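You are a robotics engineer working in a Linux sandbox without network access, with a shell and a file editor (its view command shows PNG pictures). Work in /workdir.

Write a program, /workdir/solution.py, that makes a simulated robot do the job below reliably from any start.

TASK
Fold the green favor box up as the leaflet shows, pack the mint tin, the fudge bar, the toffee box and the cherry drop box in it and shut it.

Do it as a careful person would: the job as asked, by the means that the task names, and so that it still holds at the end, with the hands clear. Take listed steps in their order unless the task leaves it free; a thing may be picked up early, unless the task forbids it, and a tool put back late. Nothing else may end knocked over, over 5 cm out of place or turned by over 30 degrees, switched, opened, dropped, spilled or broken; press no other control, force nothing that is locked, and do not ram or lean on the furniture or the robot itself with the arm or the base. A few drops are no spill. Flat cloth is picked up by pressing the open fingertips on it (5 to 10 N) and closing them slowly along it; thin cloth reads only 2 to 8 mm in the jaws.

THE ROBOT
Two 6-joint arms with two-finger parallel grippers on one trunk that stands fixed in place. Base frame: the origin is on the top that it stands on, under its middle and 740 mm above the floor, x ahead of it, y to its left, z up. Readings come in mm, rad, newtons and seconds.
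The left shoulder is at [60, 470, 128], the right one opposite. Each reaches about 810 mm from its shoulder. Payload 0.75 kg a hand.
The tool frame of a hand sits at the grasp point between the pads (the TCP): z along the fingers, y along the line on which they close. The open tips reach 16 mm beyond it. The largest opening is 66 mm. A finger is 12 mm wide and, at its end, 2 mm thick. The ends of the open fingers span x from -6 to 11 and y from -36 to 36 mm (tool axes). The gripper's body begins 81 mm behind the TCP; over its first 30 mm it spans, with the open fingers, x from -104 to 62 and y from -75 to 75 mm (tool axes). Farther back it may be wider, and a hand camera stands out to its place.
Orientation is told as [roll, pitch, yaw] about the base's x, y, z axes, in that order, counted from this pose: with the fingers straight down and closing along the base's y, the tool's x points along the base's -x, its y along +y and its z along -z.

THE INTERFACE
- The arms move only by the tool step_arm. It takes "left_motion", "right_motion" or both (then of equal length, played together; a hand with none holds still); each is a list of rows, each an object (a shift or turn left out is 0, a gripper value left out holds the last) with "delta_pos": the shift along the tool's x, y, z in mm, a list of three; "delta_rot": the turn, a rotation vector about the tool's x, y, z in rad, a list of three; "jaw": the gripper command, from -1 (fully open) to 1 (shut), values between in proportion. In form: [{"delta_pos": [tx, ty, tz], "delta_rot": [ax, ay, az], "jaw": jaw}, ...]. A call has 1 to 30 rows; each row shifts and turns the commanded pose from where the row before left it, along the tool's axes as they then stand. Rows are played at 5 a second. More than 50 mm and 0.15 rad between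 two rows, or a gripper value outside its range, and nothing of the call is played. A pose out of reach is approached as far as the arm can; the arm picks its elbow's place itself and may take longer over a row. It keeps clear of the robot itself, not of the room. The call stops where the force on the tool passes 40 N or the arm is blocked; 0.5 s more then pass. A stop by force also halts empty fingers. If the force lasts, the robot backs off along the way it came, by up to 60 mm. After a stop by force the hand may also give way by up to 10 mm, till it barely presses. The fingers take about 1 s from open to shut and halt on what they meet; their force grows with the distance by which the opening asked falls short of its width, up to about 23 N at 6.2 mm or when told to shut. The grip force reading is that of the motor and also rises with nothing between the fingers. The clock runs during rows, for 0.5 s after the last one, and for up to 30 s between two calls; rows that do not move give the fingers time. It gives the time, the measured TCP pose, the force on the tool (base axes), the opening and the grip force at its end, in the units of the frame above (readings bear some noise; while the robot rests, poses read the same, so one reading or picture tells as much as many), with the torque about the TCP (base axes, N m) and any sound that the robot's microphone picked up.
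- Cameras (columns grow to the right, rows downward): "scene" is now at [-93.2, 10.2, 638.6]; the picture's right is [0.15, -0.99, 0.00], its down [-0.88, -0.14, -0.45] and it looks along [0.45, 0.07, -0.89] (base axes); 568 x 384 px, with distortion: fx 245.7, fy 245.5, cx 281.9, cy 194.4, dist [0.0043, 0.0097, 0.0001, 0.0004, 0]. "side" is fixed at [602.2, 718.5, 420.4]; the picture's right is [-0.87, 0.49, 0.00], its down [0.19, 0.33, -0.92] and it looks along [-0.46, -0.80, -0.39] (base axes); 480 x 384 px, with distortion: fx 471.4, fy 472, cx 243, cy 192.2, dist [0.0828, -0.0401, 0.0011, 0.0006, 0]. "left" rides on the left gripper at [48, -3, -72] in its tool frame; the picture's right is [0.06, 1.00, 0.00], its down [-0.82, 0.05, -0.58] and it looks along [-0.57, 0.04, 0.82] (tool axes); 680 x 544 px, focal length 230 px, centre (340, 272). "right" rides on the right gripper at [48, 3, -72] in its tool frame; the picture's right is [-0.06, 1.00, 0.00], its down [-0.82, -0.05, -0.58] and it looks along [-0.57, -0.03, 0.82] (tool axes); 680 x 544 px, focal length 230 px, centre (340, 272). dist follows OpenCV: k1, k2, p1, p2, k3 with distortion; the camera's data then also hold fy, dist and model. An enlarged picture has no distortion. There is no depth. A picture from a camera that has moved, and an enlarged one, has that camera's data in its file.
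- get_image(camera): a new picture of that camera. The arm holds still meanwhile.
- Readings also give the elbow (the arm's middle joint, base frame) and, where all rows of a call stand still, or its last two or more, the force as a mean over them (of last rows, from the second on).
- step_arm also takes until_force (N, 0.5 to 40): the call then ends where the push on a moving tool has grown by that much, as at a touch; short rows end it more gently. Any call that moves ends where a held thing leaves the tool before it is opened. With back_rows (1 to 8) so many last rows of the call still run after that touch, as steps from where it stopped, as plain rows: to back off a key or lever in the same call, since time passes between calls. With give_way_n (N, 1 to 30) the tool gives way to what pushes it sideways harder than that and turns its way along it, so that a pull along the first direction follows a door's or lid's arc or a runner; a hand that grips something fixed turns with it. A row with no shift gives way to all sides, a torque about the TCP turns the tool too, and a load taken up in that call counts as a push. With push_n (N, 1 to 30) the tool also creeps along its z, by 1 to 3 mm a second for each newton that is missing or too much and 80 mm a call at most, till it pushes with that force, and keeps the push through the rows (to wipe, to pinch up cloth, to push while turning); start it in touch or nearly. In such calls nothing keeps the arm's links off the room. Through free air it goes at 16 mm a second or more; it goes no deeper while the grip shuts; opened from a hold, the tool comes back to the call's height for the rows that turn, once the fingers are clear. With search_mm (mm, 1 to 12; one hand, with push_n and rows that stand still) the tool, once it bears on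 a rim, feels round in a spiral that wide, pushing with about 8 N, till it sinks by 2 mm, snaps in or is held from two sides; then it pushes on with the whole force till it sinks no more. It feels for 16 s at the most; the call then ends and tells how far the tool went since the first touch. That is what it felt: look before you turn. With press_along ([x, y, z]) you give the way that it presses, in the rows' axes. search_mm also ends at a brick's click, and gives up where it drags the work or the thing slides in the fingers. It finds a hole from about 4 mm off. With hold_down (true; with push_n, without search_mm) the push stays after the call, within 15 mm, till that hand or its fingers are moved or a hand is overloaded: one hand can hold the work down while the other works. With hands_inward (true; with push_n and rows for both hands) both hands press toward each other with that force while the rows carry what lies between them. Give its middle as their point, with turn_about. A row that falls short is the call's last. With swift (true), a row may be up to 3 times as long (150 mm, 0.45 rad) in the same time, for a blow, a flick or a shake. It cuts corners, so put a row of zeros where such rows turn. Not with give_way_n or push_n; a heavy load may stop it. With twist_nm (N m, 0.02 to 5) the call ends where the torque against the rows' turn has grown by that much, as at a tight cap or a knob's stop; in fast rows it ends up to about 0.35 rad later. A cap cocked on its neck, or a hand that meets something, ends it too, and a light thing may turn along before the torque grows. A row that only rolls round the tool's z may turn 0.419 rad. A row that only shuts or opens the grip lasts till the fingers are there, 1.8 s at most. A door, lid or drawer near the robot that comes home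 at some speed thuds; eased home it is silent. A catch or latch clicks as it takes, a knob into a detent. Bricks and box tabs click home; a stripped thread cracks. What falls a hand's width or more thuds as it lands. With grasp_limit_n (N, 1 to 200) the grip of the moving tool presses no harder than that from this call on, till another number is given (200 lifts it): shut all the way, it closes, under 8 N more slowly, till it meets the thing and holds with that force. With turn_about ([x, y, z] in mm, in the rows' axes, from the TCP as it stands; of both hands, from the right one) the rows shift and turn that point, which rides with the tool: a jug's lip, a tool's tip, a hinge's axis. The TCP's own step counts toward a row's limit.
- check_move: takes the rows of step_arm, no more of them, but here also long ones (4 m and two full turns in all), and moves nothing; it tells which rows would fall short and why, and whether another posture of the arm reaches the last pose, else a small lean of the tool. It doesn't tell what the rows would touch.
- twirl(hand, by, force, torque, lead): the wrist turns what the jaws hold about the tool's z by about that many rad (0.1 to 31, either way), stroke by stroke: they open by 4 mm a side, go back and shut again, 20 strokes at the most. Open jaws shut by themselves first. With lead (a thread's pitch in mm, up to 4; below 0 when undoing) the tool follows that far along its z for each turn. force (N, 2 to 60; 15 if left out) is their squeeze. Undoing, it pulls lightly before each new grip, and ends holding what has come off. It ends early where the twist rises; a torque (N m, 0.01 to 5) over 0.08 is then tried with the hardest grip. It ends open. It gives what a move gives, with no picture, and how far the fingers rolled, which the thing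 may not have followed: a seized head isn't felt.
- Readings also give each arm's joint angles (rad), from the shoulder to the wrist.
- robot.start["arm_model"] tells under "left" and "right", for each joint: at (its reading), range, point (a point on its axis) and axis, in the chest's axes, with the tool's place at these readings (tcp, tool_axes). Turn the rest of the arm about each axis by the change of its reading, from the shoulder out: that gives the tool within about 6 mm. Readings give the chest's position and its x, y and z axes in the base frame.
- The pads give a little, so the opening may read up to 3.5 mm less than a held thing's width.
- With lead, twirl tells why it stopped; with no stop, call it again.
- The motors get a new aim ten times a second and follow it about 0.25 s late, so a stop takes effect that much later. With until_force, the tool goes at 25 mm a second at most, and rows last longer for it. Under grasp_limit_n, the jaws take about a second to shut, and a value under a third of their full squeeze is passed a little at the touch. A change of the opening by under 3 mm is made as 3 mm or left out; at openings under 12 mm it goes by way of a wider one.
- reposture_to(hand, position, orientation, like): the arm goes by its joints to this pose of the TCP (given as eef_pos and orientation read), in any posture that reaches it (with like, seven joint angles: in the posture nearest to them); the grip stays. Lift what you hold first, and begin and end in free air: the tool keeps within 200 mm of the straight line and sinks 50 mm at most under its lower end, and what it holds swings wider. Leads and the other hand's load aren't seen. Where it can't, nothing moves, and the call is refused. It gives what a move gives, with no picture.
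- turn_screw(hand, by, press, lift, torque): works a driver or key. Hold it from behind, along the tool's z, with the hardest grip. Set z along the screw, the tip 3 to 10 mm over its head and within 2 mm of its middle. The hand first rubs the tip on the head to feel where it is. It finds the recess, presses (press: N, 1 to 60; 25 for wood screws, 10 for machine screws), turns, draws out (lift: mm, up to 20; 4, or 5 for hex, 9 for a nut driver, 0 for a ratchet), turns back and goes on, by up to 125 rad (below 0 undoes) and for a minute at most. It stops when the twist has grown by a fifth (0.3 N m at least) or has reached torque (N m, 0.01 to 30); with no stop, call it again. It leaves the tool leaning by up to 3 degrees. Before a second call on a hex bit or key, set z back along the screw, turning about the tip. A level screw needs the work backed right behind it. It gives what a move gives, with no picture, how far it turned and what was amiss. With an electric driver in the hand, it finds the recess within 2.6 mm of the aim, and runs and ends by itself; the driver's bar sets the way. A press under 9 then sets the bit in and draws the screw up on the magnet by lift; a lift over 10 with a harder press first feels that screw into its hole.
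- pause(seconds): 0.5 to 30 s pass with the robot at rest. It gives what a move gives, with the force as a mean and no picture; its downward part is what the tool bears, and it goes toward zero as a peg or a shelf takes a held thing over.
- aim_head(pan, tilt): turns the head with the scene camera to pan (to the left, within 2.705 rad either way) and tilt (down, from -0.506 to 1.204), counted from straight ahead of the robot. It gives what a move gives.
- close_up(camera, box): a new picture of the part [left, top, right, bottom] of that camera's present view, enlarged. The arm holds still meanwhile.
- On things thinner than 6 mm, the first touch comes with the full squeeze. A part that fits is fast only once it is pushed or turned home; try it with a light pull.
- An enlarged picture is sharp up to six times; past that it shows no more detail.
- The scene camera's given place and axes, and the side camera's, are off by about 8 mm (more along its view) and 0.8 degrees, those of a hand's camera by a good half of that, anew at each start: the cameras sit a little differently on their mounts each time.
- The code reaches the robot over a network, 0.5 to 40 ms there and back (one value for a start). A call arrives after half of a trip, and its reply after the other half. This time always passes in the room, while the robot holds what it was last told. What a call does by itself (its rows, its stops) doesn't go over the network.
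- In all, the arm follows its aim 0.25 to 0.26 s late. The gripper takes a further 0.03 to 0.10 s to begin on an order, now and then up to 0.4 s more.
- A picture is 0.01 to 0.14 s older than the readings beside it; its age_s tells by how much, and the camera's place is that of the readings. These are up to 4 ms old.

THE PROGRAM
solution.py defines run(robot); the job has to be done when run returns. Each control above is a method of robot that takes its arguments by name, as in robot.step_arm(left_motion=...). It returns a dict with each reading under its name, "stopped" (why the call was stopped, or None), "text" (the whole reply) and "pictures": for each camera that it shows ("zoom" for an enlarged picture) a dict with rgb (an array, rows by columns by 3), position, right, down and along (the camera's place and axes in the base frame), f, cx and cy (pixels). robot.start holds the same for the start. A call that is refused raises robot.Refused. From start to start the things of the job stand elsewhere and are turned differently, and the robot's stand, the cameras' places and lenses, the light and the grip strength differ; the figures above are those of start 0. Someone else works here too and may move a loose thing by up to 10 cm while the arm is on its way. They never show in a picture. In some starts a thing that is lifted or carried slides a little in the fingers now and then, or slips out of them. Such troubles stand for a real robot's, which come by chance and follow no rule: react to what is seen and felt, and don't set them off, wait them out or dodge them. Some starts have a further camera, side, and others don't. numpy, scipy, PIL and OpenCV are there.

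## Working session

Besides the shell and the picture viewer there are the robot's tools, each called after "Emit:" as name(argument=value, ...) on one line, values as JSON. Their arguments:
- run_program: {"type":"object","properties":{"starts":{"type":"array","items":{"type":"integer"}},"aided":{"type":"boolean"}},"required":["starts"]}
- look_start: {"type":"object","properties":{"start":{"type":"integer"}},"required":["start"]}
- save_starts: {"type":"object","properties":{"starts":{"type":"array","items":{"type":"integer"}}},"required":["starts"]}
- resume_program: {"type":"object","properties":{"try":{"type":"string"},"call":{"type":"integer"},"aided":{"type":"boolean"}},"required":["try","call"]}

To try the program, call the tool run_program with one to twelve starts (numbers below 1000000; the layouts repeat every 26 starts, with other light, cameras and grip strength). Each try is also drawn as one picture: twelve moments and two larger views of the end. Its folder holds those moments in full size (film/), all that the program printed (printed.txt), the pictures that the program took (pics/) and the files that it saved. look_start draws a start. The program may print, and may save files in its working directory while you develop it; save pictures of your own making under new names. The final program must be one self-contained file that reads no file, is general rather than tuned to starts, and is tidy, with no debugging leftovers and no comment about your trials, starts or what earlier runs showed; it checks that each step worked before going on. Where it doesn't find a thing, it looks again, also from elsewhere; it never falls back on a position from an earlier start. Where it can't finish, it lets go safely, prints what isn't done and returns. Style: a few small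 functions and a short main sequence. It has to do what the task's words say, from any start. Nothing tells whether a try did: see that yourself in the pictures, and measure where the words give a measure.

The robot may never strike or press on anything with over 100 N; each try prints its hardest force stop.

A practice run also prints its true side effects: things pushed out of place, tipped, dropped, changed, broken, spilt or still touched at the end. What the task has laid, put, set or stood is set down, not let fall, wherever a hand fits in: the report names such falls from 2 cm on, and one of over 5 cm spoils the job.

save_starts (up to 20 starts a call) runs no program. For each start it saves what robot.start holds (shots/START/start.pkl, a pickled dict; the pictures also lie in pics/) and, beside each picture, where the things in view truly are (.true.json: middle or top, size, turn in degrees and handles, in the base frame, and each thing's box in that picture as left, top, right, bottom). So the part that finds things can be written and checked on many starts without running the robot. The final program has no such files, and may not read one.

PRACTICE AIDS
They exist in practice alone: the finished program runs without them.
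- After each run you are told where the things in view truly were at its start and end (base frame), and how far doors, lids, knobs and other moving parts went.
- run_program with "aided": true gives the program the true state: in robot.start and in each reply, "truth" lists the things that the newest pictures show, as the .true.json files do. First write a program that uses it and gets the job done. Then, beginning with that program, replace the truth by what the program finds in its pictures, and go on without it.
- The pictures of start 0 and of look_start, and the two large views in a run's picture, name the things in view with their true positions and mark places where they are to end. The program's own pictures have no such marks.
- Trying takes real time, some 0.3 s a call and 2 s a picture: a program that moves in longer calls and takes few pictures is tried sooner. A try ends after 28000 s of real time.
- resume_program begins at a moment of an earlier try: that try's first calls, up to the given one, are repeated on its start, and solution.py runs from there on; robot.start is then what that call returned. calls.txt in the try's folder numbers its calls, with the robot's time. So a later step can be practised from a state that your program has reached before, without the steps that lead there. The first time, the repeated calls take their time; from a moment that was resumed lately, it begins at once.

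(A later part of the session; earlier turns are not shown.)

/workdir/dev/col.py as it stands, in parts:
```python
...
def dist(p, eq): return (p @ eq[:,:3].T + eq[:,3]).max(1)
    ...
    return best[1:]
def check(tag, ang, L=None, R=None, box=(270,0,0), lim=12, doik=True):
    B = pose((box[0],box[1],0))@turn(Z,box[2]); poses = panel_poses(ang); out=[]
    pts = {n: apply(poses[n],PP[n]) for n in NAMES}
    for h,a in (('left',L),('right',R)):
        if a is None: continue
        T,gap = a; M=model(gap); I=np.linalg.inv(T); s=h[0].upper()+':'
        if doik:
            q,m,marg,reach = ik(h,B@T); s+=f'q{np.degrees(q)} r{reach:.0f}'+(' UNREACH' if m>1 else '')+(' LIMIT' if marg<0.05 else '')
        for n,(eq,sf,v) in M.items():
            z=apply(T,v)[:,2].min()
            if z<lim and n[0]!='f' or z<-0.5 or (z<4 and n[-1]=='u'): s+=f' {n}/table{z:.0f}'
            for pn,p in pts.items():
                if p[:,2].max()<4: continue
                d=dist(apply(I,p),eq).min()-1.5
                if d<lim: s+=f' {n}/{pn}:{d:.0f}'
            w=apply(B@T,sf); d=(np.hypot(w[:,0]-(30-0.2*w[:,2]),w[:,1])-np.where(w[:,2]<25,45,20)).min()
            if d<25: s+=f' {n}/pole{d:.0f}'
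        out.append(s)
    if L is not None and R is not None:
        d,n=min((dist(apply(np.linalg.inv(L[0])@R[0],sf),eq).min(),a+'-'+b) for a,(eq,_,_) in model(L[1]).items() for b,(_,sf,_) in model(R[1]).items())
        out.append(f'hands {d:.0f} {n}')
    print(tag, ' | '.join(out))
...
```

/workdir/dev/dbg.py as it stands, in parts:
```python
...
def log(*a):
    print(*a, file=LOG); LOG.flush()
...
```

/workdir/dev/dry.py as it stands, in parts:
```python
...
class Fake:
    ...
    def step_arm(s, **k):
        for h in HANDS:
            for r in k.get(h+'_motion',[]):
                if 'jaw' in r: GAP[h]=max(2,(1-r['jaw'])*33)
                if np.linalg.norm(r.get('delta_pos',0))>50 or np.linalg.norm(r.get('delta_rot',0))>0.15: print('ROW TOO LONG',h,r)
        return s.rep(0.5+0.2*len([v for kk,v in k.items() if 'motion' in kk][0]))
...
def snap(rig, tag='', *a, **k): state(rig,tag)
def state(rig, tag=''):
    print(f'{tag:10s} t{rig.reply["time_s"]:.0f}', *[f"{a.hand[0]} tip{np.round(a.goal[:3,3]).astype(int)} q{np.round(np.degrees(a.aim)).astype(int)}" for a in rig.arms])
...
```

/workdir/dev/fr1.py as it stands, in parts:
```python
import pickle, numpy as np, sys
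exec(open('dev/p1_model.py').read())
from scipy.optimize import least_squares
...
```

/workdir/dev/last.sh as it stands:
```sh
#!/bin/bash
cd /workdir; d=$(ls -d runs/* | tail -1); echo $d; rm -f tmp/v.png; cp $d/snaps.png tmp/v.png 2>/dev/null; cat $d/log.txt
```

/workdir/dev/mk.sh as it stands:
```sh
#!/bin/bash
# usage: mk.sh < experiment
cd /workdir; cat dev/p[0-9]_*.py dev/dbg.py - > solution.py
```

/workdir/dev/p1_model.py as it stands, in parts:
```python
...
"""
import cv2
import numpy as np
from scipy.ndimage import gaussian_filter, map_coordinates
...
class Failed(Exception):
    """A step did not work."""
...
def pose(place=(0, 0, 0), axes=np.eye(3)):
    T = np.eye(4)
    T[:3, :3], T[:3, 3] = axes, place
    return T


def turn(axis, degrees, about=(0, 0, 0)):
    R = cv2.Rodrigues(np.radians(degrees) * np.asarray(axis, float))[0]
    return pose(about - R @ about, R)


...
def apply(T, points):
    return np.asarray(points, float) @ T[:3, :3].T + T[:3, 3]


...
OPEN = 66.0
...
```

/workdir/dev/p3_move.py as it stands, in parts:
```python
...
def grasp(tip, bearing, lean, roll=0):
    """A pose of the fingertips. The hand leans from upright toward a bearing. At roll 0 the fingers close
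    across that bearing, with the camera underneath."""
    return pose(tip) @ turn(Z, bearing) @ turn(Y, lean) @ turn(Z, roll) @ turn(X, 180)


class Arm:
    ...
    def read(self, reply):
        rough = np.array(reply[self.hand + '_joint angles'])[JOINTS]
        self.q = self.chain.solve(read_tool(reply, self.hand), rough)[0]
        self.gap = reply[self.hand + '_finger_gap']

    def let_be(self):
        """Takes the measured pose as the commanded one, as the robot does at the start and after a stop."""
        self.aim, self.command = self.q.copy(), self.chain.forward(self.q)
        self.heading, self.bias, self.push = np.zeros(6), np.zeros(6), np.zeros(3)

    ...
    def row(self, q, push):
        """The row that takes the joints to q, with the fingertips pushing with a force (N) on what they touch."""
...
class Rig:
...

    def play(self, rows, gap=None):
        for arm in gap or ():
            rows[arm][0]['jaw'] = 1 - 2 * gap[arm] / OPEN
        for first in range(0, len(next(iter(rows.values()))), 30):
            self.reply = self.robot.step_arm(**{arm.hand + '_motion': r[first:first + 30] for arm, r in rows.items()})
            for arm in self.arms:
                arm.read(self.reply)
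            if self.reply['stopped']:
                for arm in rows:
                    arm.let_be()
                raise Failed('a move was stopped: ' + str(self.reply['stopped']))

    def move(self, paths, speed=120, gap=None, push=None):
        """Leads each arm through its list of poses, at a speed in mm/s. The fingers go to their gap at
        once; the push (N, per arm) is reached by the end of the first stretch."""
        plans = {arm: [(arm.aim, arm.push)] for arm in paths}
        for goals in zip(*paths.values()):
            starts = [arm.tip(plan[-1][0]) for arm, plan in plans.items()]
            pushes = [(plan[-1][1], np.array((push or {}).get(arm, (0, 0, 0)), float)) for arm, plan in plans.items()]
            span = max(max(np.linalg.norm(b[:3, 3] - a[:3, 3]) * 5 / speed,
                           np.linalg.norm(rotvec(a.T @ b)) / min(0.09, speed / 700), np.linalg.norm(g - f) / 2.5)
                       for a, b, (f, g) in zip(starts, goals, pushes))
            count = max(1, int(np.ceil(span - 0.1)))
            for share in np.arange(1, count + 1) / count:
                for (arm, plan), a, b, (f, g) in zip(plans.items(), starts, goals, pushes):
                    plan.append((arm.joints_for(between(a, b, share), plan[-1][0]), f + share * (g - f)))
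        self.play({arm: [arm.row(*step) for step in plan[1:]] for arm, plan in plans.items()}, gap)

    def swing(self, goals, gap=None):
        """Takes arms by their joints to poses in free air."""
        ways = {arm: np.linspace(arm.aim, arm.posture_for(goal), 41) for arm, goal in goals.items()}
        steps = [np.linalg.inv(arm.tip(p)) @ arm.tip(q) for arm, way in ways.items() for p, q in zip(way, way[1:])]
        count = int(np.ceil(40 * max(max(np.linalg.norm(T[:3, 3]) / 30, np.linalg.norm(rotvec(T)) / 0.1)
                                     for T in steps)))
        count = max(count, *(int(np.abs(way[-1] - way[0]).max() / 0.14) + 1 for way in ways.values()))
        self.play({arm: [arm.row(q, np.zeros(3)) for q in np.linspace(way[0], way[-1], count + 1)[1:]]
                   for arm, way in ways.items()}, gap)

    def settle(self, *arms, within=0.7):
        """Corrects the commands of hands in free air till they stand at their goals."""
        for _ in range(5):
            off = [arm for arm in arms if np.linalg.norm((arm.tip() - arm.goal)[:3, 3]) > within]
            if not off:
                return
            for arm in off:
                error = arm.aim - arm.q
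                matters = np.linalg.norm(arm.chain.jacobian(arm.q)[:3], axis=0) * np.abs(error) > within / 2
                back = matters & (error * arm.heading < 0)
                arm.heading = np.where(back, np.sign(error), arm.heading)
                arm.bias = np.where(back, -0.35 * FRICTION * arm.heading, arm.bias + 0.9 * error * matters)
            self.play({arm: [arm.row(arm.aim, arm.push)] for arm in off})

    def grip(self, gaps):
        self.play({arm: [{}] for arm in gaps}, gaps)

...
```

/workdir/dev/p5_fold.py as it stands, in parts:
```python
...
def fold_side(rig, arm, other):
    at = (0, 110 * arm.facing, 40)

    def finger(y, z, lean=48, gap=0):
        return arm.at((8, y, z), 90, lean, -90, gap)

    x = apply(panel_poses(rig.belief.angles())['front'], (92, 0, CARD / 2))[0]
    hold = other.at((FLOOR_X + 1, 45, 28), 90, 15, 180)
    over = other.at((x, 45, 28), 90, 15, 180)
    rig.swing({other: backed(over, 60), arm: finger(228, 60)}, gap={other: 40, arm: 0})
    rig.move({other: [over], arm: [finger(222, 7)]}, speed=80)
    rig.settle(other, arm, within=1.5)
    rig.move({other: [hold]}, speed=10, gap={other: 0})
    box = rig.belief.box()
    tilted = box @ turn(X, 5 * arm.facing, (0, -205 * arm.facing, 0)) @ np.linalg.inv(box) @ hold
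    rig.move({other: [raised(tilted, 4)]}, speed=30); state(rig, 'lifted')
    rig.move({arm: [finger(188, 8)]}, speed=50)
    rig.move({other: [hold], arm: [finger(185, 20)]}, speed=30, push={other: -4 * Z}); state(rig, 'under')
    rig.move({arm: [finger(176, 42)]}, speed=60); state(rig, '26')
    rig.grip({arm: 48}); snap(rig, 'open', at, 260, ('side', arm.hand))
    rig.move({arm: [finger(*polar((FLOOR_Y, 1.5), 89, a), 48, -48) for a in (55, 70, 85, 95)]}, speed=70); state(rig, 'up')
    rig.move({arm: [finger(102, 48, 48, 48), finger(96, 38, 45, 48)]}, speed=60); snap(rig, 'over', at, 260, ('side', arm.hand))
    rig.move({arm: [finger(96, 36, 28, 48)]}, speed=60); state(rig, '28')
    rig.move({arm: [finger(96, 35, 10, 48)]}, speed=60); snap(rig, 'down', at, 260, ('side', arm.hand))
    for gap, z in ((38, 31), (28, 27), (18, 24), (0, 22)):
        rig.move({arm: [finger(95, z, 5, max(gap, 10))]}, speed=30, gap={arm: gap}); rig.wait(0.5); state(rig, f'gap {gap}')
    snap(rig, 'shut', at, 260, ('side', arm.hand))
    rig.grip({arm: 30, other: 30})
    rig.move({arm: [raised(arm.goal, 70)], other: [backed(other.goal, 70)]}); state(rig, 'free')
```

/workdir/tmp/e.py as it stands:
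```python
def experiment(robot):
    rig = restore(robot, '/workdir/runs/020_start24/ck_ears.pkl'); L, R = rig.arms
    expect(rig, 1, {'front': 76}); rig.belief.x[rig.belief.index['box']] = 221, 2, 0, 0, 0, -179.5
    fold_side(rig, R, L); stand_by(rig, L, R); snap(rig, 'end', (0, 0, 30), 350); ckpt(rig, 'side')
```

View /workdir/runs/024_start24/snaps.png

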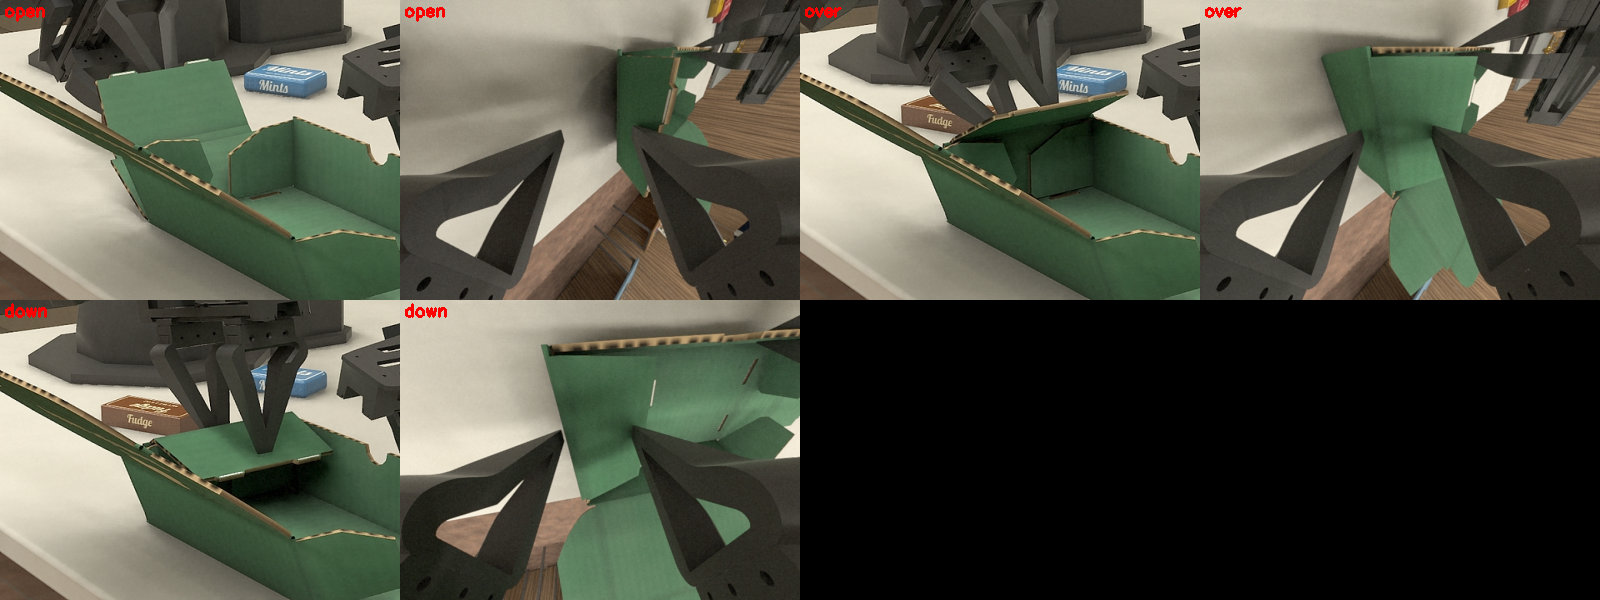

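```bash
cd /workdir; python - <<'EOF'
s=open('dev/p3_move.py').read()
a=s.index("    def play(self, rows, gap=None):"); b=s.index("    def move(self, paths")
s=s[:a]+'''    def play(self, plans, gap=None):
        """Plays each arm's list of joint angles and pushes. Card that slips from the fingers is no cause to stop."""
        gap, slips = gap or {}, 0
        while any(plans.values()):
            rows = {arm: [arm.row(*step) if step else {} for step in plan[:30]] for arm, plan in plans.items()}
            for arm in gap:
                rows[arm][0]['jaw'] = 1 - 2 * gap[arm] / OPEN
            self.reply = self.robot.step_arm(**{arm.hand + '_motion': rows[arm] for arm in rows})
            stop, done = self.reply['stopped'], 30
            for arm in self.arms:
                arm.read(self.reply)
            if stop:
                log('STOP', stop)
                for arm in plans:
                    arm.let_be()
                slips += 1
                if 'left the tool' not in stop or slips > 3:
                    raise Failed('a move was stopped: ' + stop)
                done = int(re.search(r'row (\\d+)', stop)[1]) - 1
            plans = {arm: plan[done:] for arm, plan in plans.items()}

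'''+s[b:]
s=s.replace("self.play({arm: [arm.row(*step) for step in plan[1:]] for arm, plan in plans.items()}, gap)","self.play({arm: plan[1:] for arm, plan in plans.items()}, gap)")
s=s.replace("[arm.row(q, np.zeros(3)) for q in np.linspace","[(q, np.zeros(3)) for q in np.linspace")
s=s.replace("self.play({arm: [arm.row(arm.aim, arm.push)] for arm in off})","self.play({arm: [(arm.aim, arm.push)] for arm in off})")
s=s.replace("self.play({arm: [{}] for arm in gaps}, gaps)","self.play({arm: [None] for arm in gaps}, gaps)")
open('dev/p3_move.py','w').write(s)
s=open('dev/p1_model.py').read()
s=s.replace('import cv2\n','import re\n\nimport cv2\n',1)
open('dev/p1_model.py','w').write(s)
s=open('dev/p5_fold.py').read()
s=s.replace("""    snap(rig, 'shut', at, 260, ('side', arm.hand))
""","""    snap(rig, 'shut', at, 260, ('side', arm.hand))
    rig.move({arm: [arm.goal]}, push={arm: -10 * Z}); state(rig, 'push')
    rig.move({arm: [arm.goal]})
""")
open('dev/p5_fold.py','w').write(s)
EOF
dev/mk.sh < tmp/e.py
```

```text
(no output)
```

Emit:
resume_program(try="020_start24", call=149, aided=true)

```text
start 24: the program ran to its end; ended at 303 s after 42 calls; force stops 0; side effects: none; picture: runs/025_start24/film.png
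truly, at the start (base frame, mm): green favor box middle [223.0, -11.0, 2.0], turned 93.0 degrees; mint tin middle [26.0, -306.0, 9.0], turned 116.0 degrees; green favor box inside top [219.0, -11.0, 3.0], turned 93.0 degrees; fudge bar middle [167.0, -274.0, 9.0], turned -66.0 degrees; toffee box middle [62.0, 231.0, 9.0], turned -8.0 degrees; cherry drop box middle [72.0, 339.0, 9.0], turned 111.0 degrees; green favor box left front ear middle [308.0, -120.0, 2.0], turned to -0.0 degrees (shut 90.0, open 0.0); green favor box right front ear middle [296.0, 107.0, 2.0], turned to -0.0 degrees (shut 90.0, open 0.0); green favor box left outer wall middle [230.0, -131.0, 2.0], turned to -0.0 degrees (shut 90.0, open 0.0); green favor box left wall top middle [231.0, -161.0, 2.0], turned to 0.0 degrees (shut 90.0, open 0.0); green favor box left inner wall middle [233.0, -190.0, 2.0], turned to 0.0 degrees (shut 90.0, open 0.0); green favor box right outer wall middle [216.0, 109.0, 2.0], turned to -0.0 degrees (shut 90.0, open 0.0); green favor box right wall top middle [215.0, 139.0, 2.0], turned to 0.0 degrees (shut 90.0, open 0.0); green favor box front wall middle [303.0, -7.0, 2.0], turned to 0.0 degrees (shut 90.0, open 0.0); green favor box right inner wall middle [213.0, 168.0, 2.0], turned to 0.0 degrees (shut 90.0, open 0.0); green favor box left back ear middle [150.0, -129.0, 2.0], turned to 0.0 degrees (shut 90.0, open 0.0)
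truly, at the end (base frame, mm): green favor box middle [184.0, 18.0, 44.0], turned -97.0 degrees; mint tin middle [26.0, -306.0, 9.0], turned 116.0 degrees; green favor box inside top [187.0, 17.0, 42.0], turned -97.0 degrees; fudge bar middle [167.0, -274.0, 9.0], turned -66.0 degrees; toffee box middle [62.0, 249.0, 9.0], turned 19.0 degrees; cherry drop box middle [72.0, 339.0, 9.0], turned 111.0 degrees; green favor box left inner wall middle [208.0, 195.0, 46.0], turned to 0.2 degrees (shut 90.0, open 0.0); green favor box left wall top middle [203.0, 166.0, 45.0], turned to 0.4 degrees (shut 90.0, open 0.0); green favor box left front ear middle [196.0, 115.0, 91.0], turned to 68.2 degrees (shut 90.0, open 0.0); green favor box right wall top middle [202.0, -113.0, 71.0], turned to 30.8 degrees (shut 90.0, open 0.0); green favor box left outer wall middle [199.0, 137.0, 45.0], turned to 1.0 degrees (shut 90.0, open 0.0); green favor box right inner wall middle [218.0, -94.0, 82.0], turned to 65.7 degrees (shut 90.0, open 0.0); green favor box left back ear middle [246.0, 113.0, 30.0], turned to 58.0 degrees (shut 90.0, open 0.0); green favor box right outer wall middle [186.0, -94.0, 56.0], turned to 51.0 degrees (shut 90.0, open 0.0); green favor box right lid wing middle [305.0, -100.0, 9.0], turned to -0.8 degrees (shut 90.0, open 0.0); green favor box right front ear middle [173.0, -73.0, 89.0], turned to 88.7 degrees (shut 90.0, open 0.0)
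truly, parts that move: green favor box left front ear turns from 90 (shut) to 0 (open) degrees: -0 at the start, -0 to 68.2 on the way, 68.2 at the end; green favor box right front ear turns from 90 (shut) to 0 (open) degrees: -0 at the start, -0 to 91.6 on the way, 88.7 at the end; green favor box left outer wall turns from 90 (shut) to 0 (open) degrees: -0 at the start, -0 to 4.1 on the way, 1 at the end; green favor box left wall top turns from 90 (shut) to 0 (open) degrees: 0 at the start, 0 to 0.4 on the way, 0.4 at the end; green favor box left inner wall turns from 90 (shut) to 0 (open) degrees: 0 at the start, 0 to 0.2 on the way, 0.2 at the end; green favor box right outer wall turns from 90 (shut) to 0 (open) degrees: -0 at the start, -0 to 90.6 on the way, 51 at the end; green favor box right wall top turns from 90 (shut) to 0 (open) degrees: 0 at the start, 0 to 64.1 on the way, 30.8 at the end; green favor box front wall turns from 90 (shut) to 0 (open) degrees: 0 at the start, 0 to 90.2 on the way, 80.4 at the end
```

```bash
cd /workdir; dev/last.sh | tail -n +8
```

```text
28         L[ 53.9 -48.3  28. ] e[-1.1 -3.3  0. ] F[-2  8  7] g2 R[ 6.  72.8 48.9] e[-2.  -2.   1.7] F[-2 -8  2] g48 | box[219.0, 6.0, 2.0]y-179t0 top+=64 inner+=22 outer+=91 front ear+=91 front ear-=68 back ear+=102 front=90 outer-=1 back ear-=58 back=71
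down       L[ 53.9 -48.2  28. ] e[-1.1 -3.2  0. ] F[-1  7  8] g2 R[ 5.6 69.9 42.8] e[-2.4 -2.5  3.7] F[-2 -8  2] g48 | box[219.0, 6.0, 2.0]y-179t0 top+=53 inner+=54 outer+=91 front ear+=92 back ear+=100 front ear-=68 front=90 outer-=1 back=71 back ear-=58
gap 38     L[ 53.8 -48.1  28. ] e[-1.2 -3.1  0. ] F[-1 10 10] g2 R[ 5.2 72.5 37.1] e[-2.8 -3.6  4.5] F[-1 -7  4] g38 | box[219.0, 6.0, 2.0]y-179t0 top+=47 inner+=76 outer+=90 front ear+=91 back ear+=96 front ear-=68 front=90 outer-=1 back=70 back ear-=58
STOP stopped in row 2 (right hand): the held thing left the tool; the commanded pose is now the measured one
STOP stopped in row 1 (right hand): the held thing left the tool; the commanded pose is now the measured one
gap 28     L[ 54.  -48.   27.8] e[-1.  -3.  -0.2] F[-1  0 -2] g2 R[ 6.4 78.3 34.5] e[-1.6 -2.8  6.3] F[ 2 -1 11] g28 | box[219.0, 6.0, 2.0]y-179t0 top+=37 inner+=102 outer+=89 front ear+=89 back ear+=89 front ear-=68 front=90 outer-=1 back=71 back ear-=58
gap 18     L[ 54.  -48.   27.9] e[-1.  -3.  -0.1] F[ 1 -2 -1] g2 R[ 6.6 79.4 34.4] e[-1.4 -6.6  9.6] F[1 6 5] g24 | box[219.0, 6.0, 2.0]y-179t0 top+=32 inner+=111 outer+=89 front ear+=89 back ear+=89 front ear-=68 front=90 outer-=1 back ear-=58 back=71
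gap 0      L[ 54.  -47.9  27.9] e[-1.  -2.9 -0.1] F[ 1 -4 -2] g2 R[ 6.7 80.  34.5] e[ -1.3 -10.   12. ] F[ 4 14  9] g24 | box[219.0, 6.0, 2.0]y-179t0 top+=32 inner+=112 outer+=89 front ear+=89 back ear+=89 front ear-=68 front=90 outer-=1 back ear-=58 back=72
shut       L[ 54.  -47.9  27.9] e[-1.  -2.9 -0.1] F[ 1 -4 -2] g2 R[ 6.7 80.  34.5] e[ -1.3 -10.   12. ] F[ 4 14  9] g24 | box[219.0, 6.0, 2.0]y-179t0 top+=32 inner+=112 outer+=89 front ear+=89 back ear+=89 front ear-=68 front=90 outer-=1 back ear-=58 back=72
push       L[ 53.8 -47.2  28.3] e[-1.2 -2.2  0.3] F[ 0 -6 -1] g2 R[ 8.1 81.9 34.3] e[ 0.1 -8.1 11.9] F[ 2 13 13] g22 | box[219.0, 4.0, 2.0]y-180t0 top+=32 inner+=113 outer+=89 front ear+=90 back ear+=89 front ear-=68 front=90 outer-=1 back ear-=58 back=72
free       L[ 51.3 -64.6 100.3] e[-3.7 -1.5  4.7] F[ 1  0 -3] g30 R[ 6.1 89.8 91.5] e[-1.9 -0.2 -0.9] F[-1  0 -4] g30 | box[182.0, -8.0, 49.0]y-177t50 top+=37 inner+=89 front ear-=67 front ear+=89 outer+=86 back ear+=88 outer-=2 front=80 back ear-=58
end        L[ -73.2 -300.9  173.9] e[-1.6 -3.5  3.9] F[ 6 -5  1] g30 R[-65.5 304.6 166.2] e[ 0.9  2.  -3.8] F[5 4 1] g30 | box[184.0, 18.0, 44.0]y-187t52 front ear-=68 top+=31 inner+=66 outer-=1 back ear-=58 outer+=51 wing+=-1 front ear+=89
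CKPT side call 191 t 302.6
```

View /workdir/tmp/v.png

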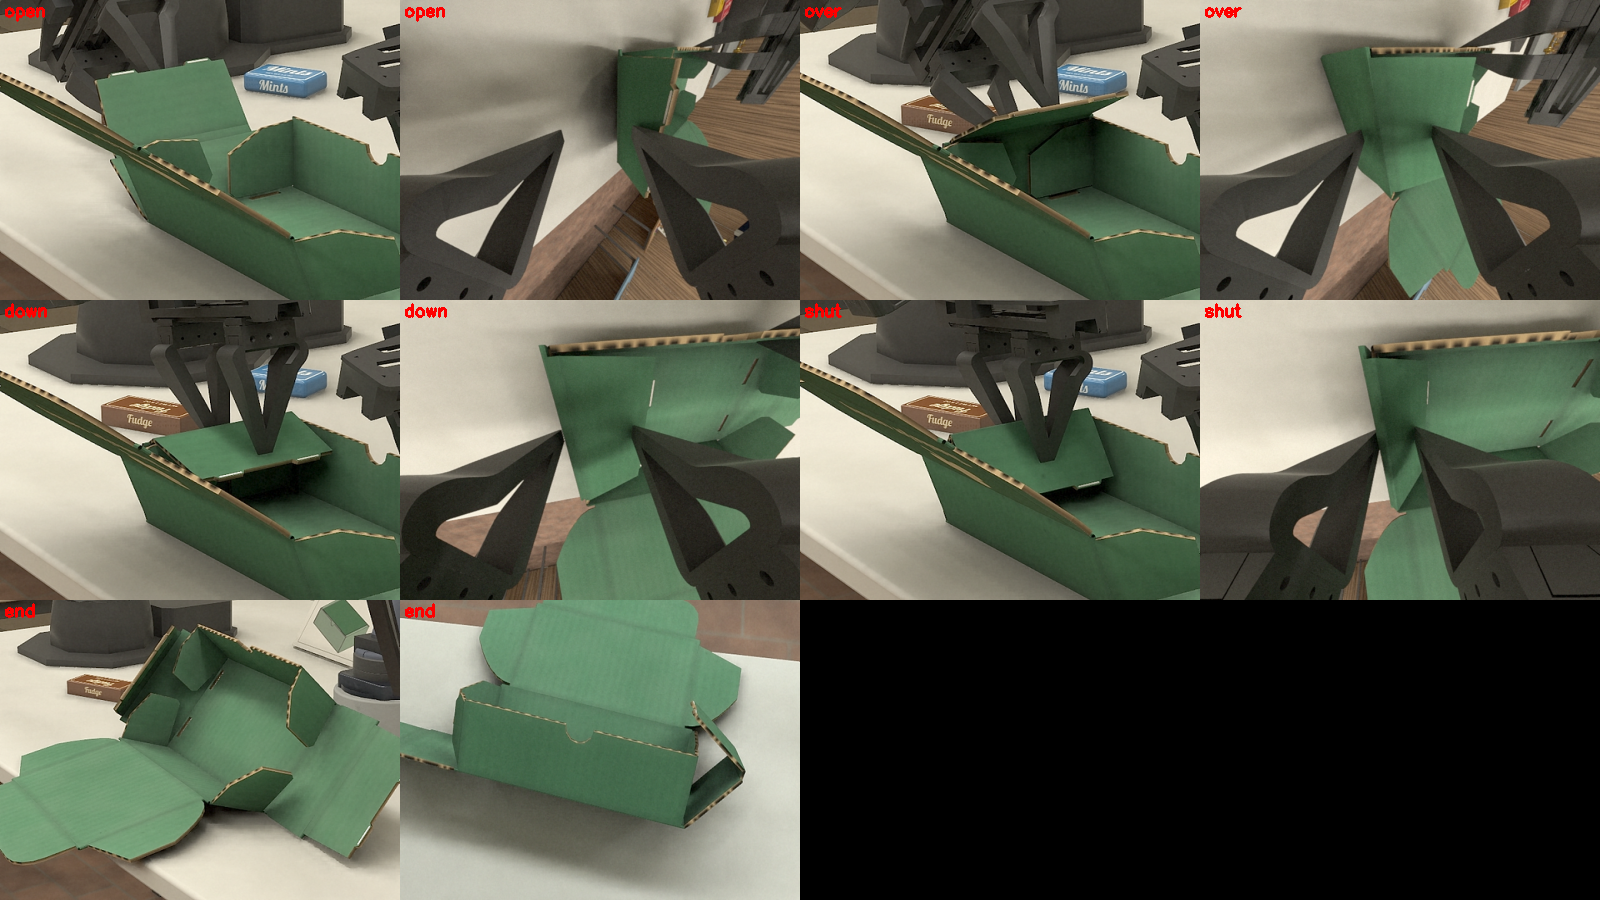

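```bash
cd /workdir; cat > tmp/c.py <<'EOF'
exec(open('/workdir/dev/col.py').read())
def GT(tip,bearing,lean,roll,gap,finger,tilt):
    return grasp(tip,bearing,lean,roll)@turn(Y,tilt)@pose((0,-finger*gap/2,0)), gap
ears={'front ear+':90,'front ear-':90,'back ear+':90,'back ear-':90}
box=(230,0,180)
for tilt in (0,15,22):
  print('tilt',tilt)
  for tag,y,z,lean,gap,f,side in (('start',222,7,48,0,0,(0,0,0)),('open',176,42,48,48,0,(34,10,10)),('up',86,90,48,48,1,(90,7,6)),('over',96,38,45,48,-1,(90,48,13)),('28',96,36,28,48,-1,(90,75,10)),('10',96,35,10,48,-1,(90,90,20)),('shut',95,22,5,10,-1,(90,90,90))):
    T=GT((8,y,z),90,lean,-90,gap,f,tilt)
    H=GT((-27,-90,21),-90,5,90,3,0,max(tilt,15))
    check(f'{tag} z{T[0][:3,2].round(2)*100}',{**ears,'front':90,'back':91,'lid':-30,'outer+':side[0],'top+':side[1],'inner+':side[2]},L=H,R=T,box=box,lim=10)
EOF
python tmp/c.py
```

```text
tilt 0
start z[ -0. -74. -67.] L:q[55. 25. 94. 16. 67. 47.] r453 f+/back:2 f+/back ear-:-0 f+/wing-:-3 f+u/back:9 f+u/wing-:-6 f-/back:-3 f-/lid:-4 f-/back ear-:-3 f-/wing-:-4 f-u/back:9 f-u/lid:-4 f-u/wing-:-5 rail/lid:4 rail/wing-:3 motor/lid:4 motor/wing-:3 d405/lid:-7 d405/tuck:-0 d405/wing-:-20 | R:q[ 28.   1. 155.  94.  41. -57.] r185 | hands 233 rail-f+
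open z[ -0. -74. -67.] L:q[55. 25. 94. 16. 67. 47.] r453 f+/back:2 f+/back ear-:-0 f+/wing-:-3 f+u/back:9 f+u/wing-:-6 f-/back:-3 f-/lid:-4 f-/back ear-:-3 f-/wing-:-4 f-u/back:9 f-u/lid:-4 f-u/wing-:-5 rail/lid:4 rail/wing-:3 motor/lid:4 motor/wing-:3 d405/lid:-7 d405/tuck:-0 d405/wing-:-20 | R:q[ 39.  -4. 149.  89.  35. -39.] r218 f+/inner+:-6 | hands 176 rail-f+
up z[ -0. -74. -67.] L:q[55. 25. 94. 16. 67. 47.] r453 f+/back:2 f+/back ear-:-0 f+/wing-:-3 f+u/back:9 f+u/wing-:-6 f-/back:-3 f-/lid:-4 f-/back ear-:-3 f-/wing-:-4 f-u/back:9 f-u/lid:-4 f-u/wing-:-5 rail/lid:4 rail/wing-:3 motor/lid:4 motor/wing-:3 d405/lid:-7 d405/tuck:-0 d405/wing-:-20 | R:q[ 51.  -1. 136.  82.  28. -20.] r278 f+/inner+:-2 | hands 105 rail-f+
over z[ -0. -71. -71.] L:q[55. 25. 94. 16. 67. 47.] r453 f+/back:2 f+/back ear-:-0 f+/wing-:-3 f+u/back:9 f+u/wing-:-6 f-/back:-3 f-/lid:-4 f-/back ear-:-3 f-/wing-:-4 f-u/back:9 f-u/lid:-4 f-u/wing-:-5 rail/lid:4 rail/wing-:3 motor/lid:4 motor/wing-:3 d405/lid:-7 d405/tuck:-0 d405/wing-:-20 | R:q[ 55.   4. 132.  79.  24. -14.] r299 f+/inner+:-3 f-/front ear+:3 f-/back ear+:7 f-/outer+:1 | hands 79 rail-f+
28 z[ -0. -47. -88.] L:q[55. 25. 94. 16. 67. 47.] r453 f+/back:2 f+/back ear-:-0 f+/wing-:-3 f+u/back:9 f+u/wing-:-6 f-/back:-3 f-/lid:-4 f-/back ear-:-3 f-/wing-:-4 f-u/back:9 f-u/lid:-4 f-u/wing-:-5 rail/lid:4 rail/wing-:3 motor/lid:4 motor/wing-:3 d405/lid:-7 d405/tuck:-0 d405/wing-:-20 | R:q[ 61.   7. 120.  27.  31.  40.] r353 f+/inner+:-2 f-/front ear+:3 f-/back ear+:6 f-/outer+:1 f-/top+:10 d405/wing+:5 | hands 70 rail-f+
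10 z[ -0. -17. -98.] L:q[55. 25. 94. 16. 67. 47.] r453 f+/back:2 f+/back ear-:-0 f+/wing-:-3 f+u/back:9 f+u/wing-:-6 f-/back:-3 f-/lid:-4 f-/back ear-:-3 f-/wing-:-4 f-u/back:9 f-u/lid:-4 f-u/wing-:-5 rail/lid:4 rail/wing-:3 motor/lid:4 motor/wing-:3 d405/lid:-7 d405/tuck:-0 d405/wing-:-20 | R:q[ 65.  15. 105.   5.  51.  62.] r414 f+/inner+:0 f-/front ear+:4 f-/back ear+:5 f-/outer+:1 f-/top+:5 d405/lid:-1 d405/tuck:3 d405/wing+:-1 | hands 40 rail-rail
shut z[  -0.   -9. -100.] L:q[55. 25. 94. 16. 67. 47.] r453 f+/back:2 f+/back ear-:-0 f+/wing-:-3 f+u/back:9 f+u/wing-:-6 f-/back:-3 f-/lid:-4 f-/back ear-:-3 f-/wing-:-4 f-u/back:9 f-u/lid:-4 f-u/wing-:-5 rail/lid:4 rail/wing-:3 motor/lid:4 motor/wing-:3 d405/lid:-7 d405/tuck:-0 d405/wing-:-20 | R:q[ 65.  17. 106.   3.  53.  64.] r411 f+/front ear+:1 f+/back ear+:2 f+/outer+:4 f+/top+:-3 f+/inner+:-3 f-/front ear+:3 f-/back ear+:4 f-/outer+:0 f-/top+:3 f-/inner+:7 d405/lid:-7 d405/tuck:3 d405/wing+:-7 | hands 47 rail-rail
tilt 15
start z[ 26. -72. -65.] L:q[55. 25. 94. 16. 67. 47.] r453 f+/back:2 f+/back ear-:-0 f+/wing-:-3 f+u/back:9 f+u/wing-:-6 f-/back:-3 f-/lid:-4 f-/back ear-:-3 f-/wing-:-4 f-u/back:9 f-u/lid:-4 f-u/wing-:-5 rail/lid:4 rail/wing-:3 motor/lid:4 motor/wing-:3 d405/lid:-7 d405/tuck:-0 d405/wing-:-20 | R:q[ 23.   9. 144.  72.  53. -43.] r238 rail/table9 | hands 232 rail-f+
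open z[ 26. -72. -65.] L:q[55. 25. 94. 16. 67. 47.] r453 f+/back:2 f+/back ear-:-0 f+/wing-:-3 f+u/back:9 f+u/wing-:-6 f-/back:-3 f-/lid:-4 f-/back ear-:-3 f-/wing-:-4 f-u/back:9 f-u/lid:-4 f-u/wing-:-5 rail/lid:4 rail/wing-:3 motor/lid:4 motor/wing-:3 d405/lid:-7 d405/tuck:-0 d405/wing-:-20 | R:q[ 32.   5. 139.  71.  52. -29.] r264 f+/inner+:-6 | hands 175 rail-f+
up z[ 26. -72. -65.] L:q[55. 25. 94. 16. 67. 47.] r453 f+/back:2 f+/back ear-:-0 f+/wing-:-3 f+u/back:9 f+u/wing-:-6 f-/back:-3 f-/lid:-4 f-/back ear-:-3 f-/wing-:-4 f-u/back:9 f-u/lid:-4 f-u/wing-:-5 rail/lid:4 rail/wing-:3 motor/lid:4 motor/wing-:3 d405/lid:-7 d405/tuck:-0 d405/wing-:-20 | R:q[ 44.   6. 128.  70.  48. -14.] r316 f+/inner+:-2 | hands 104 rail-f+
over z[ 26. -68. -68.] L:q[55. 25. 94. 16. 67. 47.] r453 f+/back:2 f+/back ear-:-0 f+/wing-:-3 f+u/back:9 f+u/wing-:-6 f-/back:-3 f-/lid:-4 f-/back ear-:-3 f-/wing-:-4 f-u/back:9 f-u/lid:-4 f-u/wing-:-5 rail/lid:4 rail/wing-:3 motor/lid:4 motor/wing-:3 d405/lid:-7 d405/tuck:-0 d405/wing-:-20 | R:q[ 48.  11. 124.  68.  44. -10.] r335 f+/inner+:-3 f-/front ear+:2 f-/back ear+:7 f-/outer+:-0 d405/wing+:-7 | hands 78 rail-f+
28 z[ 26. -45. -85.] L:q[55. 25. 94. 16. 67. 47.] r453 f+/back:2 f+/back ear-:-0 f+/wing-:-3 f+u/back:9 f+u/wing-:-6 f-/back:-3 f-/lid:-4 f-/back ear-:-3 f-/wing-:-4 f-u/back:9 f-u/lid:-4 f-u/wing-:-5 rail/lid:4 rail/wing-:3 motor/lid:4 motor/wing-:3 d405/lid:-7 d405/tuck:-0 d405/wing-:-20 | R:q[ 53.  13. 112.  40.  48.  24.] r383 f+/inner+:-2 f-/front ear+:3 f-/back ear+:5 f-/outer+:0 f-/top+:10 d405/lid:5 d405/wing+:-18 | hands 70 rail-f+
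10 z[ 26. -17. -95.] L:q[55. 25. 94. 16. 67. 47.] r453 f+/back:2 f+/back ear-:-0 f+/wing-:-3 f+u/back:9 f+u/wing-:-6 f-/back:-3 f-/lid:-4 f-/back ear-:-3 f-/wing-:-4 f-u/back:9 f-u/lid:-4 f-u/wing-:-5 rail/lid:4 rail/wing-:3 motor/lid:4 motor/wing-:3 d405/lid:-7 d405/tuck:-0 d405/wing-:-20 | R:q[59. 20. 98. 20. 62. 47.] r438 f+/inner+:-0 f-/front ear+:4 f-/back ear+:5 f-/outer+:1 f-/top+:5 d405/lid:-18 d405/tuck:-10 d405/wing+:-24 | hands 38 rail-rail
shut z[ 26.  -8. -96.] L:q[55. 25. 94. 16. 67. 47.] r453 f+/back:2 f+/back ear-:-0 f+/wing-:-3 f+u/back:9 f+u/wing-:-6 f-/back:-3 f-/lid:-4 f-/back ear-:-3 f-/wing-:-4 f-u/back:9 f-u/lid:-4 f-u/wing-:-5 rail/lid:4 rail/wing-:3 motor/lid:4 motor/wing-:3 d405/lid:-7 d405/tuck:-0 d405/wing-:-20 | R:q[59. 22. 99. 17. 64. 50.] r434 f+/front ear+:2 f+/back ear+:2 f+/outer+:4 f+/top+:-3 f+/inner+:-3 f+u/outer+:8 f+u/top+:8 f+u/inner+:8 f-/front ear+:3 f-/back ear+:4 f-/outer+:0 f-/top+:3 f-/inner+:6 f-u/outer+:8 f-u/top+:8 d405/lid:-9 d405/tuck:-0 d405/wing+:-24 | hands 45 rail-rail
tilt 22
start z[ 37. -69. -62.] L:q[52. 29. 90. 21. 73. 43.] r466 f+/back:2 f+/back ear-:-0 f+/wing-:-2 f+u/back:7 f+u/back ear-:9 f+u/wing-:-14 f-/back:-8 f-/lid:-9 f-/back ear-:-3 f-/wing-:-9 f-u/back:7 f-u/lid:-13 f-u/back ear-:9 f-u/wing-:-12 rail/lid:-6 rail/wing-:-8 motor/lid:-9 motor/tuck:-7 motor/wing-:-10 d405/lid:-6 d405/tuck:-0 d405/wing-:-5 | R:q[ 22.  13. 139.  65.  59. -39.] r263 rail/table4 | hands 231 rail-f+
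open z[ 37. -69. -62.] L:q[52. 29. 90. 21. 73. 43.] r466 f+/back:2 f+/back ear-:-0 f+/wing-:-2 f+u/back:7 f+u/back ear-:9 f+u/wing-:-14 f-/back:-8 f-/lid:-9 f-/back ear-:-3 f-/wing-:-9 f-u/back:7 f-u/lid:-13 f-u/back ear-:9 f-u/wing-:-12 rail/lid:-6 rail/wing-:-8 motor/lid:-9 motor/tuck:-7 motor/wing-:-10 d405/lid:-6 d405/tuck:-0 d405/wing-:-5 | R:q[ 31.   9. 134.  66.  59. -27.] r287 f+/inner+:-6 | hands 174 rail-f+
up z[ 37. -69. -62.] L:q[52. 29. 90. 21. 73. 43.] r466 f+/back:2 f+/back ear-:-0 f+/wing-:-2 f+u/back:7 f+u/back ear-:9 f+u/wing-:-14 f-/back:-8 f-/lid:-9 f-/back ear-:-3 f-/wing-:-9 f-u/back:7 f-u/lid:-13 f-u/back ear-:9 f-u/wing-:-12 rail/lid:-6 rail/wing-:-8 motor/lid:-9 motor/tuck:-7 motor/wing-:-10 d405/lid:-6 d405/tuck:-0 d405/wing-:-5 | R:q[ 42.  10. 123.  67.  56. -13.] r336 f+/inner+:-2 | hands 103 rail-f+
over z[ 37. -66. -66.] L:q[52. 29. 90. 21. 73. 43.] r466 f+/back:2 f+/back ear-:-0 f+/wing-:-2 f+u/back:7 f+u/back ear-:9 f+u/wing-:-14 f-/back:-8 f-/lid:-9 f-/back ear-:-3 f-/wing-:-9 f-u/back:7 f-u/lid:-13 f-u/back ear-:9 f-u/wing-:-12 rail/lid:-6 rail/wing-:-8 motor/lid:-9 motor/tuck:-7 motor/wing-:-10 d405/lid:-6 d405/tuck:-0 d405/wing-:-5 | R:q[ 45.  15. 119.  65.  53.  -9.] r355 f+/inner+:-3 f-/front ear+:2 f-/back ear+:6 f-/outer+:-0 d405/wing+:-10 | hands 78 rail-f+
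28 z[ 37. -44. -82.] L:q[52. 29. 90. 21. 73. 43.] r466 f+/back:2 f+/back ear-:-0 f+/wing-:-2 f+u/back:7 f+u/back ear-:9 f+u/wing-:-14 f-/back:-8 f-/lid:-9 f-/back ear-:-3 f-/wing-:-9 f-u/back:7 f-u/lid:-13 f-u/back ear-:9 f-u/wing-:-12 rail/lid:-6 rail/wing-:-8 motor/lid:-9 motor/tuck:-7 motor/wing-:-10 d405/lid:-6 d405/tuck:-0 d405/wing-:-5 | R:q[ 51.  17. 108.  43.  56.  20.] r399 f+/inner+:-2 f-/front ear+:3 f-/back ear+:4 f-/outer+:0 f-/top+:10 d405/lid:3 d405/wing+:-23 | hands 69 rail-f+
10 z[ 37. -16. -91.] L:q[52. 29. 90. 21. 73. 43.] r466 f+/back:2 f+/back ear-:-0 f+/wing-:-2 f+u/back:7 f+u/back ear-:9 f+u/wing-:-14 f-/back:-8 f-/lid:-9 f-/back ear-:-3 f-/wing-:-9 f-u/back:7 f-u/lid:-13 f-u/back ear-:9 f-u/wing-:-12 rail/lid:-6 rail/wing-:-8 motor/lid:-9 motor/tuck:-7 motor/wing-:-10 d405/lid:-6 d405/tuck:-0 d405/wing-:-5 | R:q[56. 24. 95. 26. 68. 43.] r450 f+/inner+:-0 f-/front ear+:3 f-/back ear+:4 f-/outer+:1 f-/top+:5 d405/lid:-19 d405/tuck:-9 d405/wing+:-23 | hands 36 rail-rail
shut z[ 37.  -8. -92.] L:q[52. 29. 90. 21. 73. 43.] r466 f+/back:2 f+/back ear-:-0 f+/wing-:-2 f+u/back:7 f+u/back ear-:9 f+u/wing-:-14 f-/back:-8 f-/lid:-9 f-/back ear-:-3 f-/wing-:-9 f-u/back:7 f-u/lid:-13 f-u/back ear-:9 f-u/wing-:-12 rail/lid:-6 rail/wing-:-8 motor/lid:-9 motor/tuck:-7 motor/wing-:-10 d405/lid:-6 d405/tuck:-0 d405/wing-:-5 | R:q[56. 25. 96. 22. 69. 45.] r446 f+/front ear+:2 f+/back ear+:1 f+/outer+:4 f+/top+:-3 f+/inner+:-3 f+u/back ear+:7 f+u/outer+:6 f+u/top+:4 f+u/inner+:4 f-/front ear+:3 f-/back ear+:4 f-/outer+:0 f-/top+:3 f-/inner+:6 f-u/back ear+:9 f-u/outer+:5 f-u/top+:5 d405/lid:-9 d405/tuck:5 d405/wing+:-23 | hands 44 rail-rail
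```

```bash
cd /workdir; python - <<'EOF'
s=open('dev/col.py').read()
s=s.replace("def check(tag, ang, L=None, R=None, box=(270,0,0), lim=12, doik=True):","def check(tag, ang, L=None, R=None, box=(270,0,0), lim=12, doik=True, ign=()):")
s=s.replace("""            for pn,p in pts.items():
                if p[:,2].max()<4: continue
                d=dist(apply(I,p),eq).min()-1.5
                if d<lim: s+=f' {n}/{pn}:{d:.0f}'
""","""            ds=[(dist(apply(I,p),eq).min()-1.5,pn) for pn,p in pts.items() if p[:,2].max()>=4 and not (n[0]=='f' and any(k in pn for k in ign))]
            if ds and min(ds)[0]<lim: s+=f' {n}/{min(ds)[1]}:{min(ds)[0]:.0f}'
""")
s+='''def GT(tip,bearing,lean,roll,gap=0,finger=0,tilt=0):
    return grasp(tip,bearing,lean,roll)@turn(Y,tilt)@pose((0,-finger*gap/2,0)), gap
'''
open('dev/col.py','w').write(s)
EOF
cat > tmp/c.py <<'EOF'
exec(open('/workdir/dev/col.py').read())
ears={'front ear+':90,'front ear-':90,'back ear+':90,'back ear-':90}
box=(230,0,180); A={**ears,'front':90,'back':91,'lid':-30}
for roll,tilt in ((90,-15),(90,-25),(-90,5),(-90,15),(-90,25)):
  for lean in (5,15):
    check(f'hold {roll} {tilt} {lean}',A,L=GT((-27,-90,21),-90,lean,roll,3,0,tilt),box=box,lim=14,ign=('ear',))
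for tilt in (-8,-15):
  for tag,y,z,lean,gap,f,side in (('start',222,7,48,0,0,(0,0,0)),('open',176,42,48,48,0,(34,10,10)),('up',86,90,48,48,1,(90,7,6)),('over',96,38,45,48,-1,(90,48,13)),('28',96,36,28,48,-1,(90,75,10)),('10',96,35,10,48,-1,(90,90,20)),('shut',95,22,5,10,-1,(90,90,90))):
    check(f'{tilt} {tag}',{**A,'outer+':side[0],'top+':side[1],'inner+':side[2]},R=GT((8,y,z),90,lean,-90,gap,f,tilt),box=box,lim=14,ign=('ear','outer','top','inner'))
EOF
python tmp/c.py
```

```text
hold 90 -15 5 L:q[ 68.  16. 108. -17.  47.  79.] r401 d405/lid:-1
hold 90 -15 15 L:q[ 66.  12. 116. -14.  33.  79.] r368 d405/wing-:8
hold 90 -25 5 L:q[ 73.  16. 111. -33.  45.  96.] r388 cam/front:10
hold 90 -25 15 L:q[ 72.  12. 119. -38.  32. 104.] r356 cam/front:11
hold -90 5 5 L:q[  64.   18.  105.   -3.   51. -114.] r417 f+/back:14 f-/back:14 cam/wing-:-2
hold -90 5 15 L:q[  62.   13.  113.    4.   38. -121.] r384 cam/wing-:-4
hold -90 15 5 L:q[ 69.  16. 109. -17.  46. -99.] r401 cam/wing-:9
hold -90 15 15 L:q[ 67.  12. 117. -15.  33. -99.] r368 cam/wing-:8
hold -90 25 5 L:q[ 74.  16. 112. -33.  45. -82.] r388
hold -90 25 15 L:q[ 73.  12. 120. -39.  32. -74.] r356
-8 start R:q[ 33.  -2. 160. 114.  36. -70.] r161 rail/table12
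-8 open R:q[ 45.  -7. 153. 108.  26. -51.] r197
-8 up R:q[ 57.  -4. 140.  97.  17. -30.] r262
-8 over R:q[ 61.   2. 135.  94.  13. -25.] r284
-8 28 R:q[ 65.   5. 123.  10.  24.  59.] r340
-8 10 R:q[ 69.  14. 108.  -5.  47.  73.] r403 d405/lid:13
-8 shut R:q[ 69.  15. 108.  -8.  49.  74.] r399 d405/wing+:7
-15 start R:q[ 40.  -3. 164. 137.  34. -86.] r142 rail/table9
-15 open R:q[ 52.  -9. 156. 136.  21. -73.] r183
-15 up R:q[ 63.  -5. 142. 138.   9. -67.] r252
-15 over R:q[ 66.   1. 137. 152.   6. -79.] r276
-15 28 R:q[ 70.   5. 125. -14.  20.  85.] r332
-15 10 R:q[ 73.  13. 110. -16.  45.  85.] r394
-15 shut R:q[ 73.  14. 111. -18.  47.  85.] r391
```

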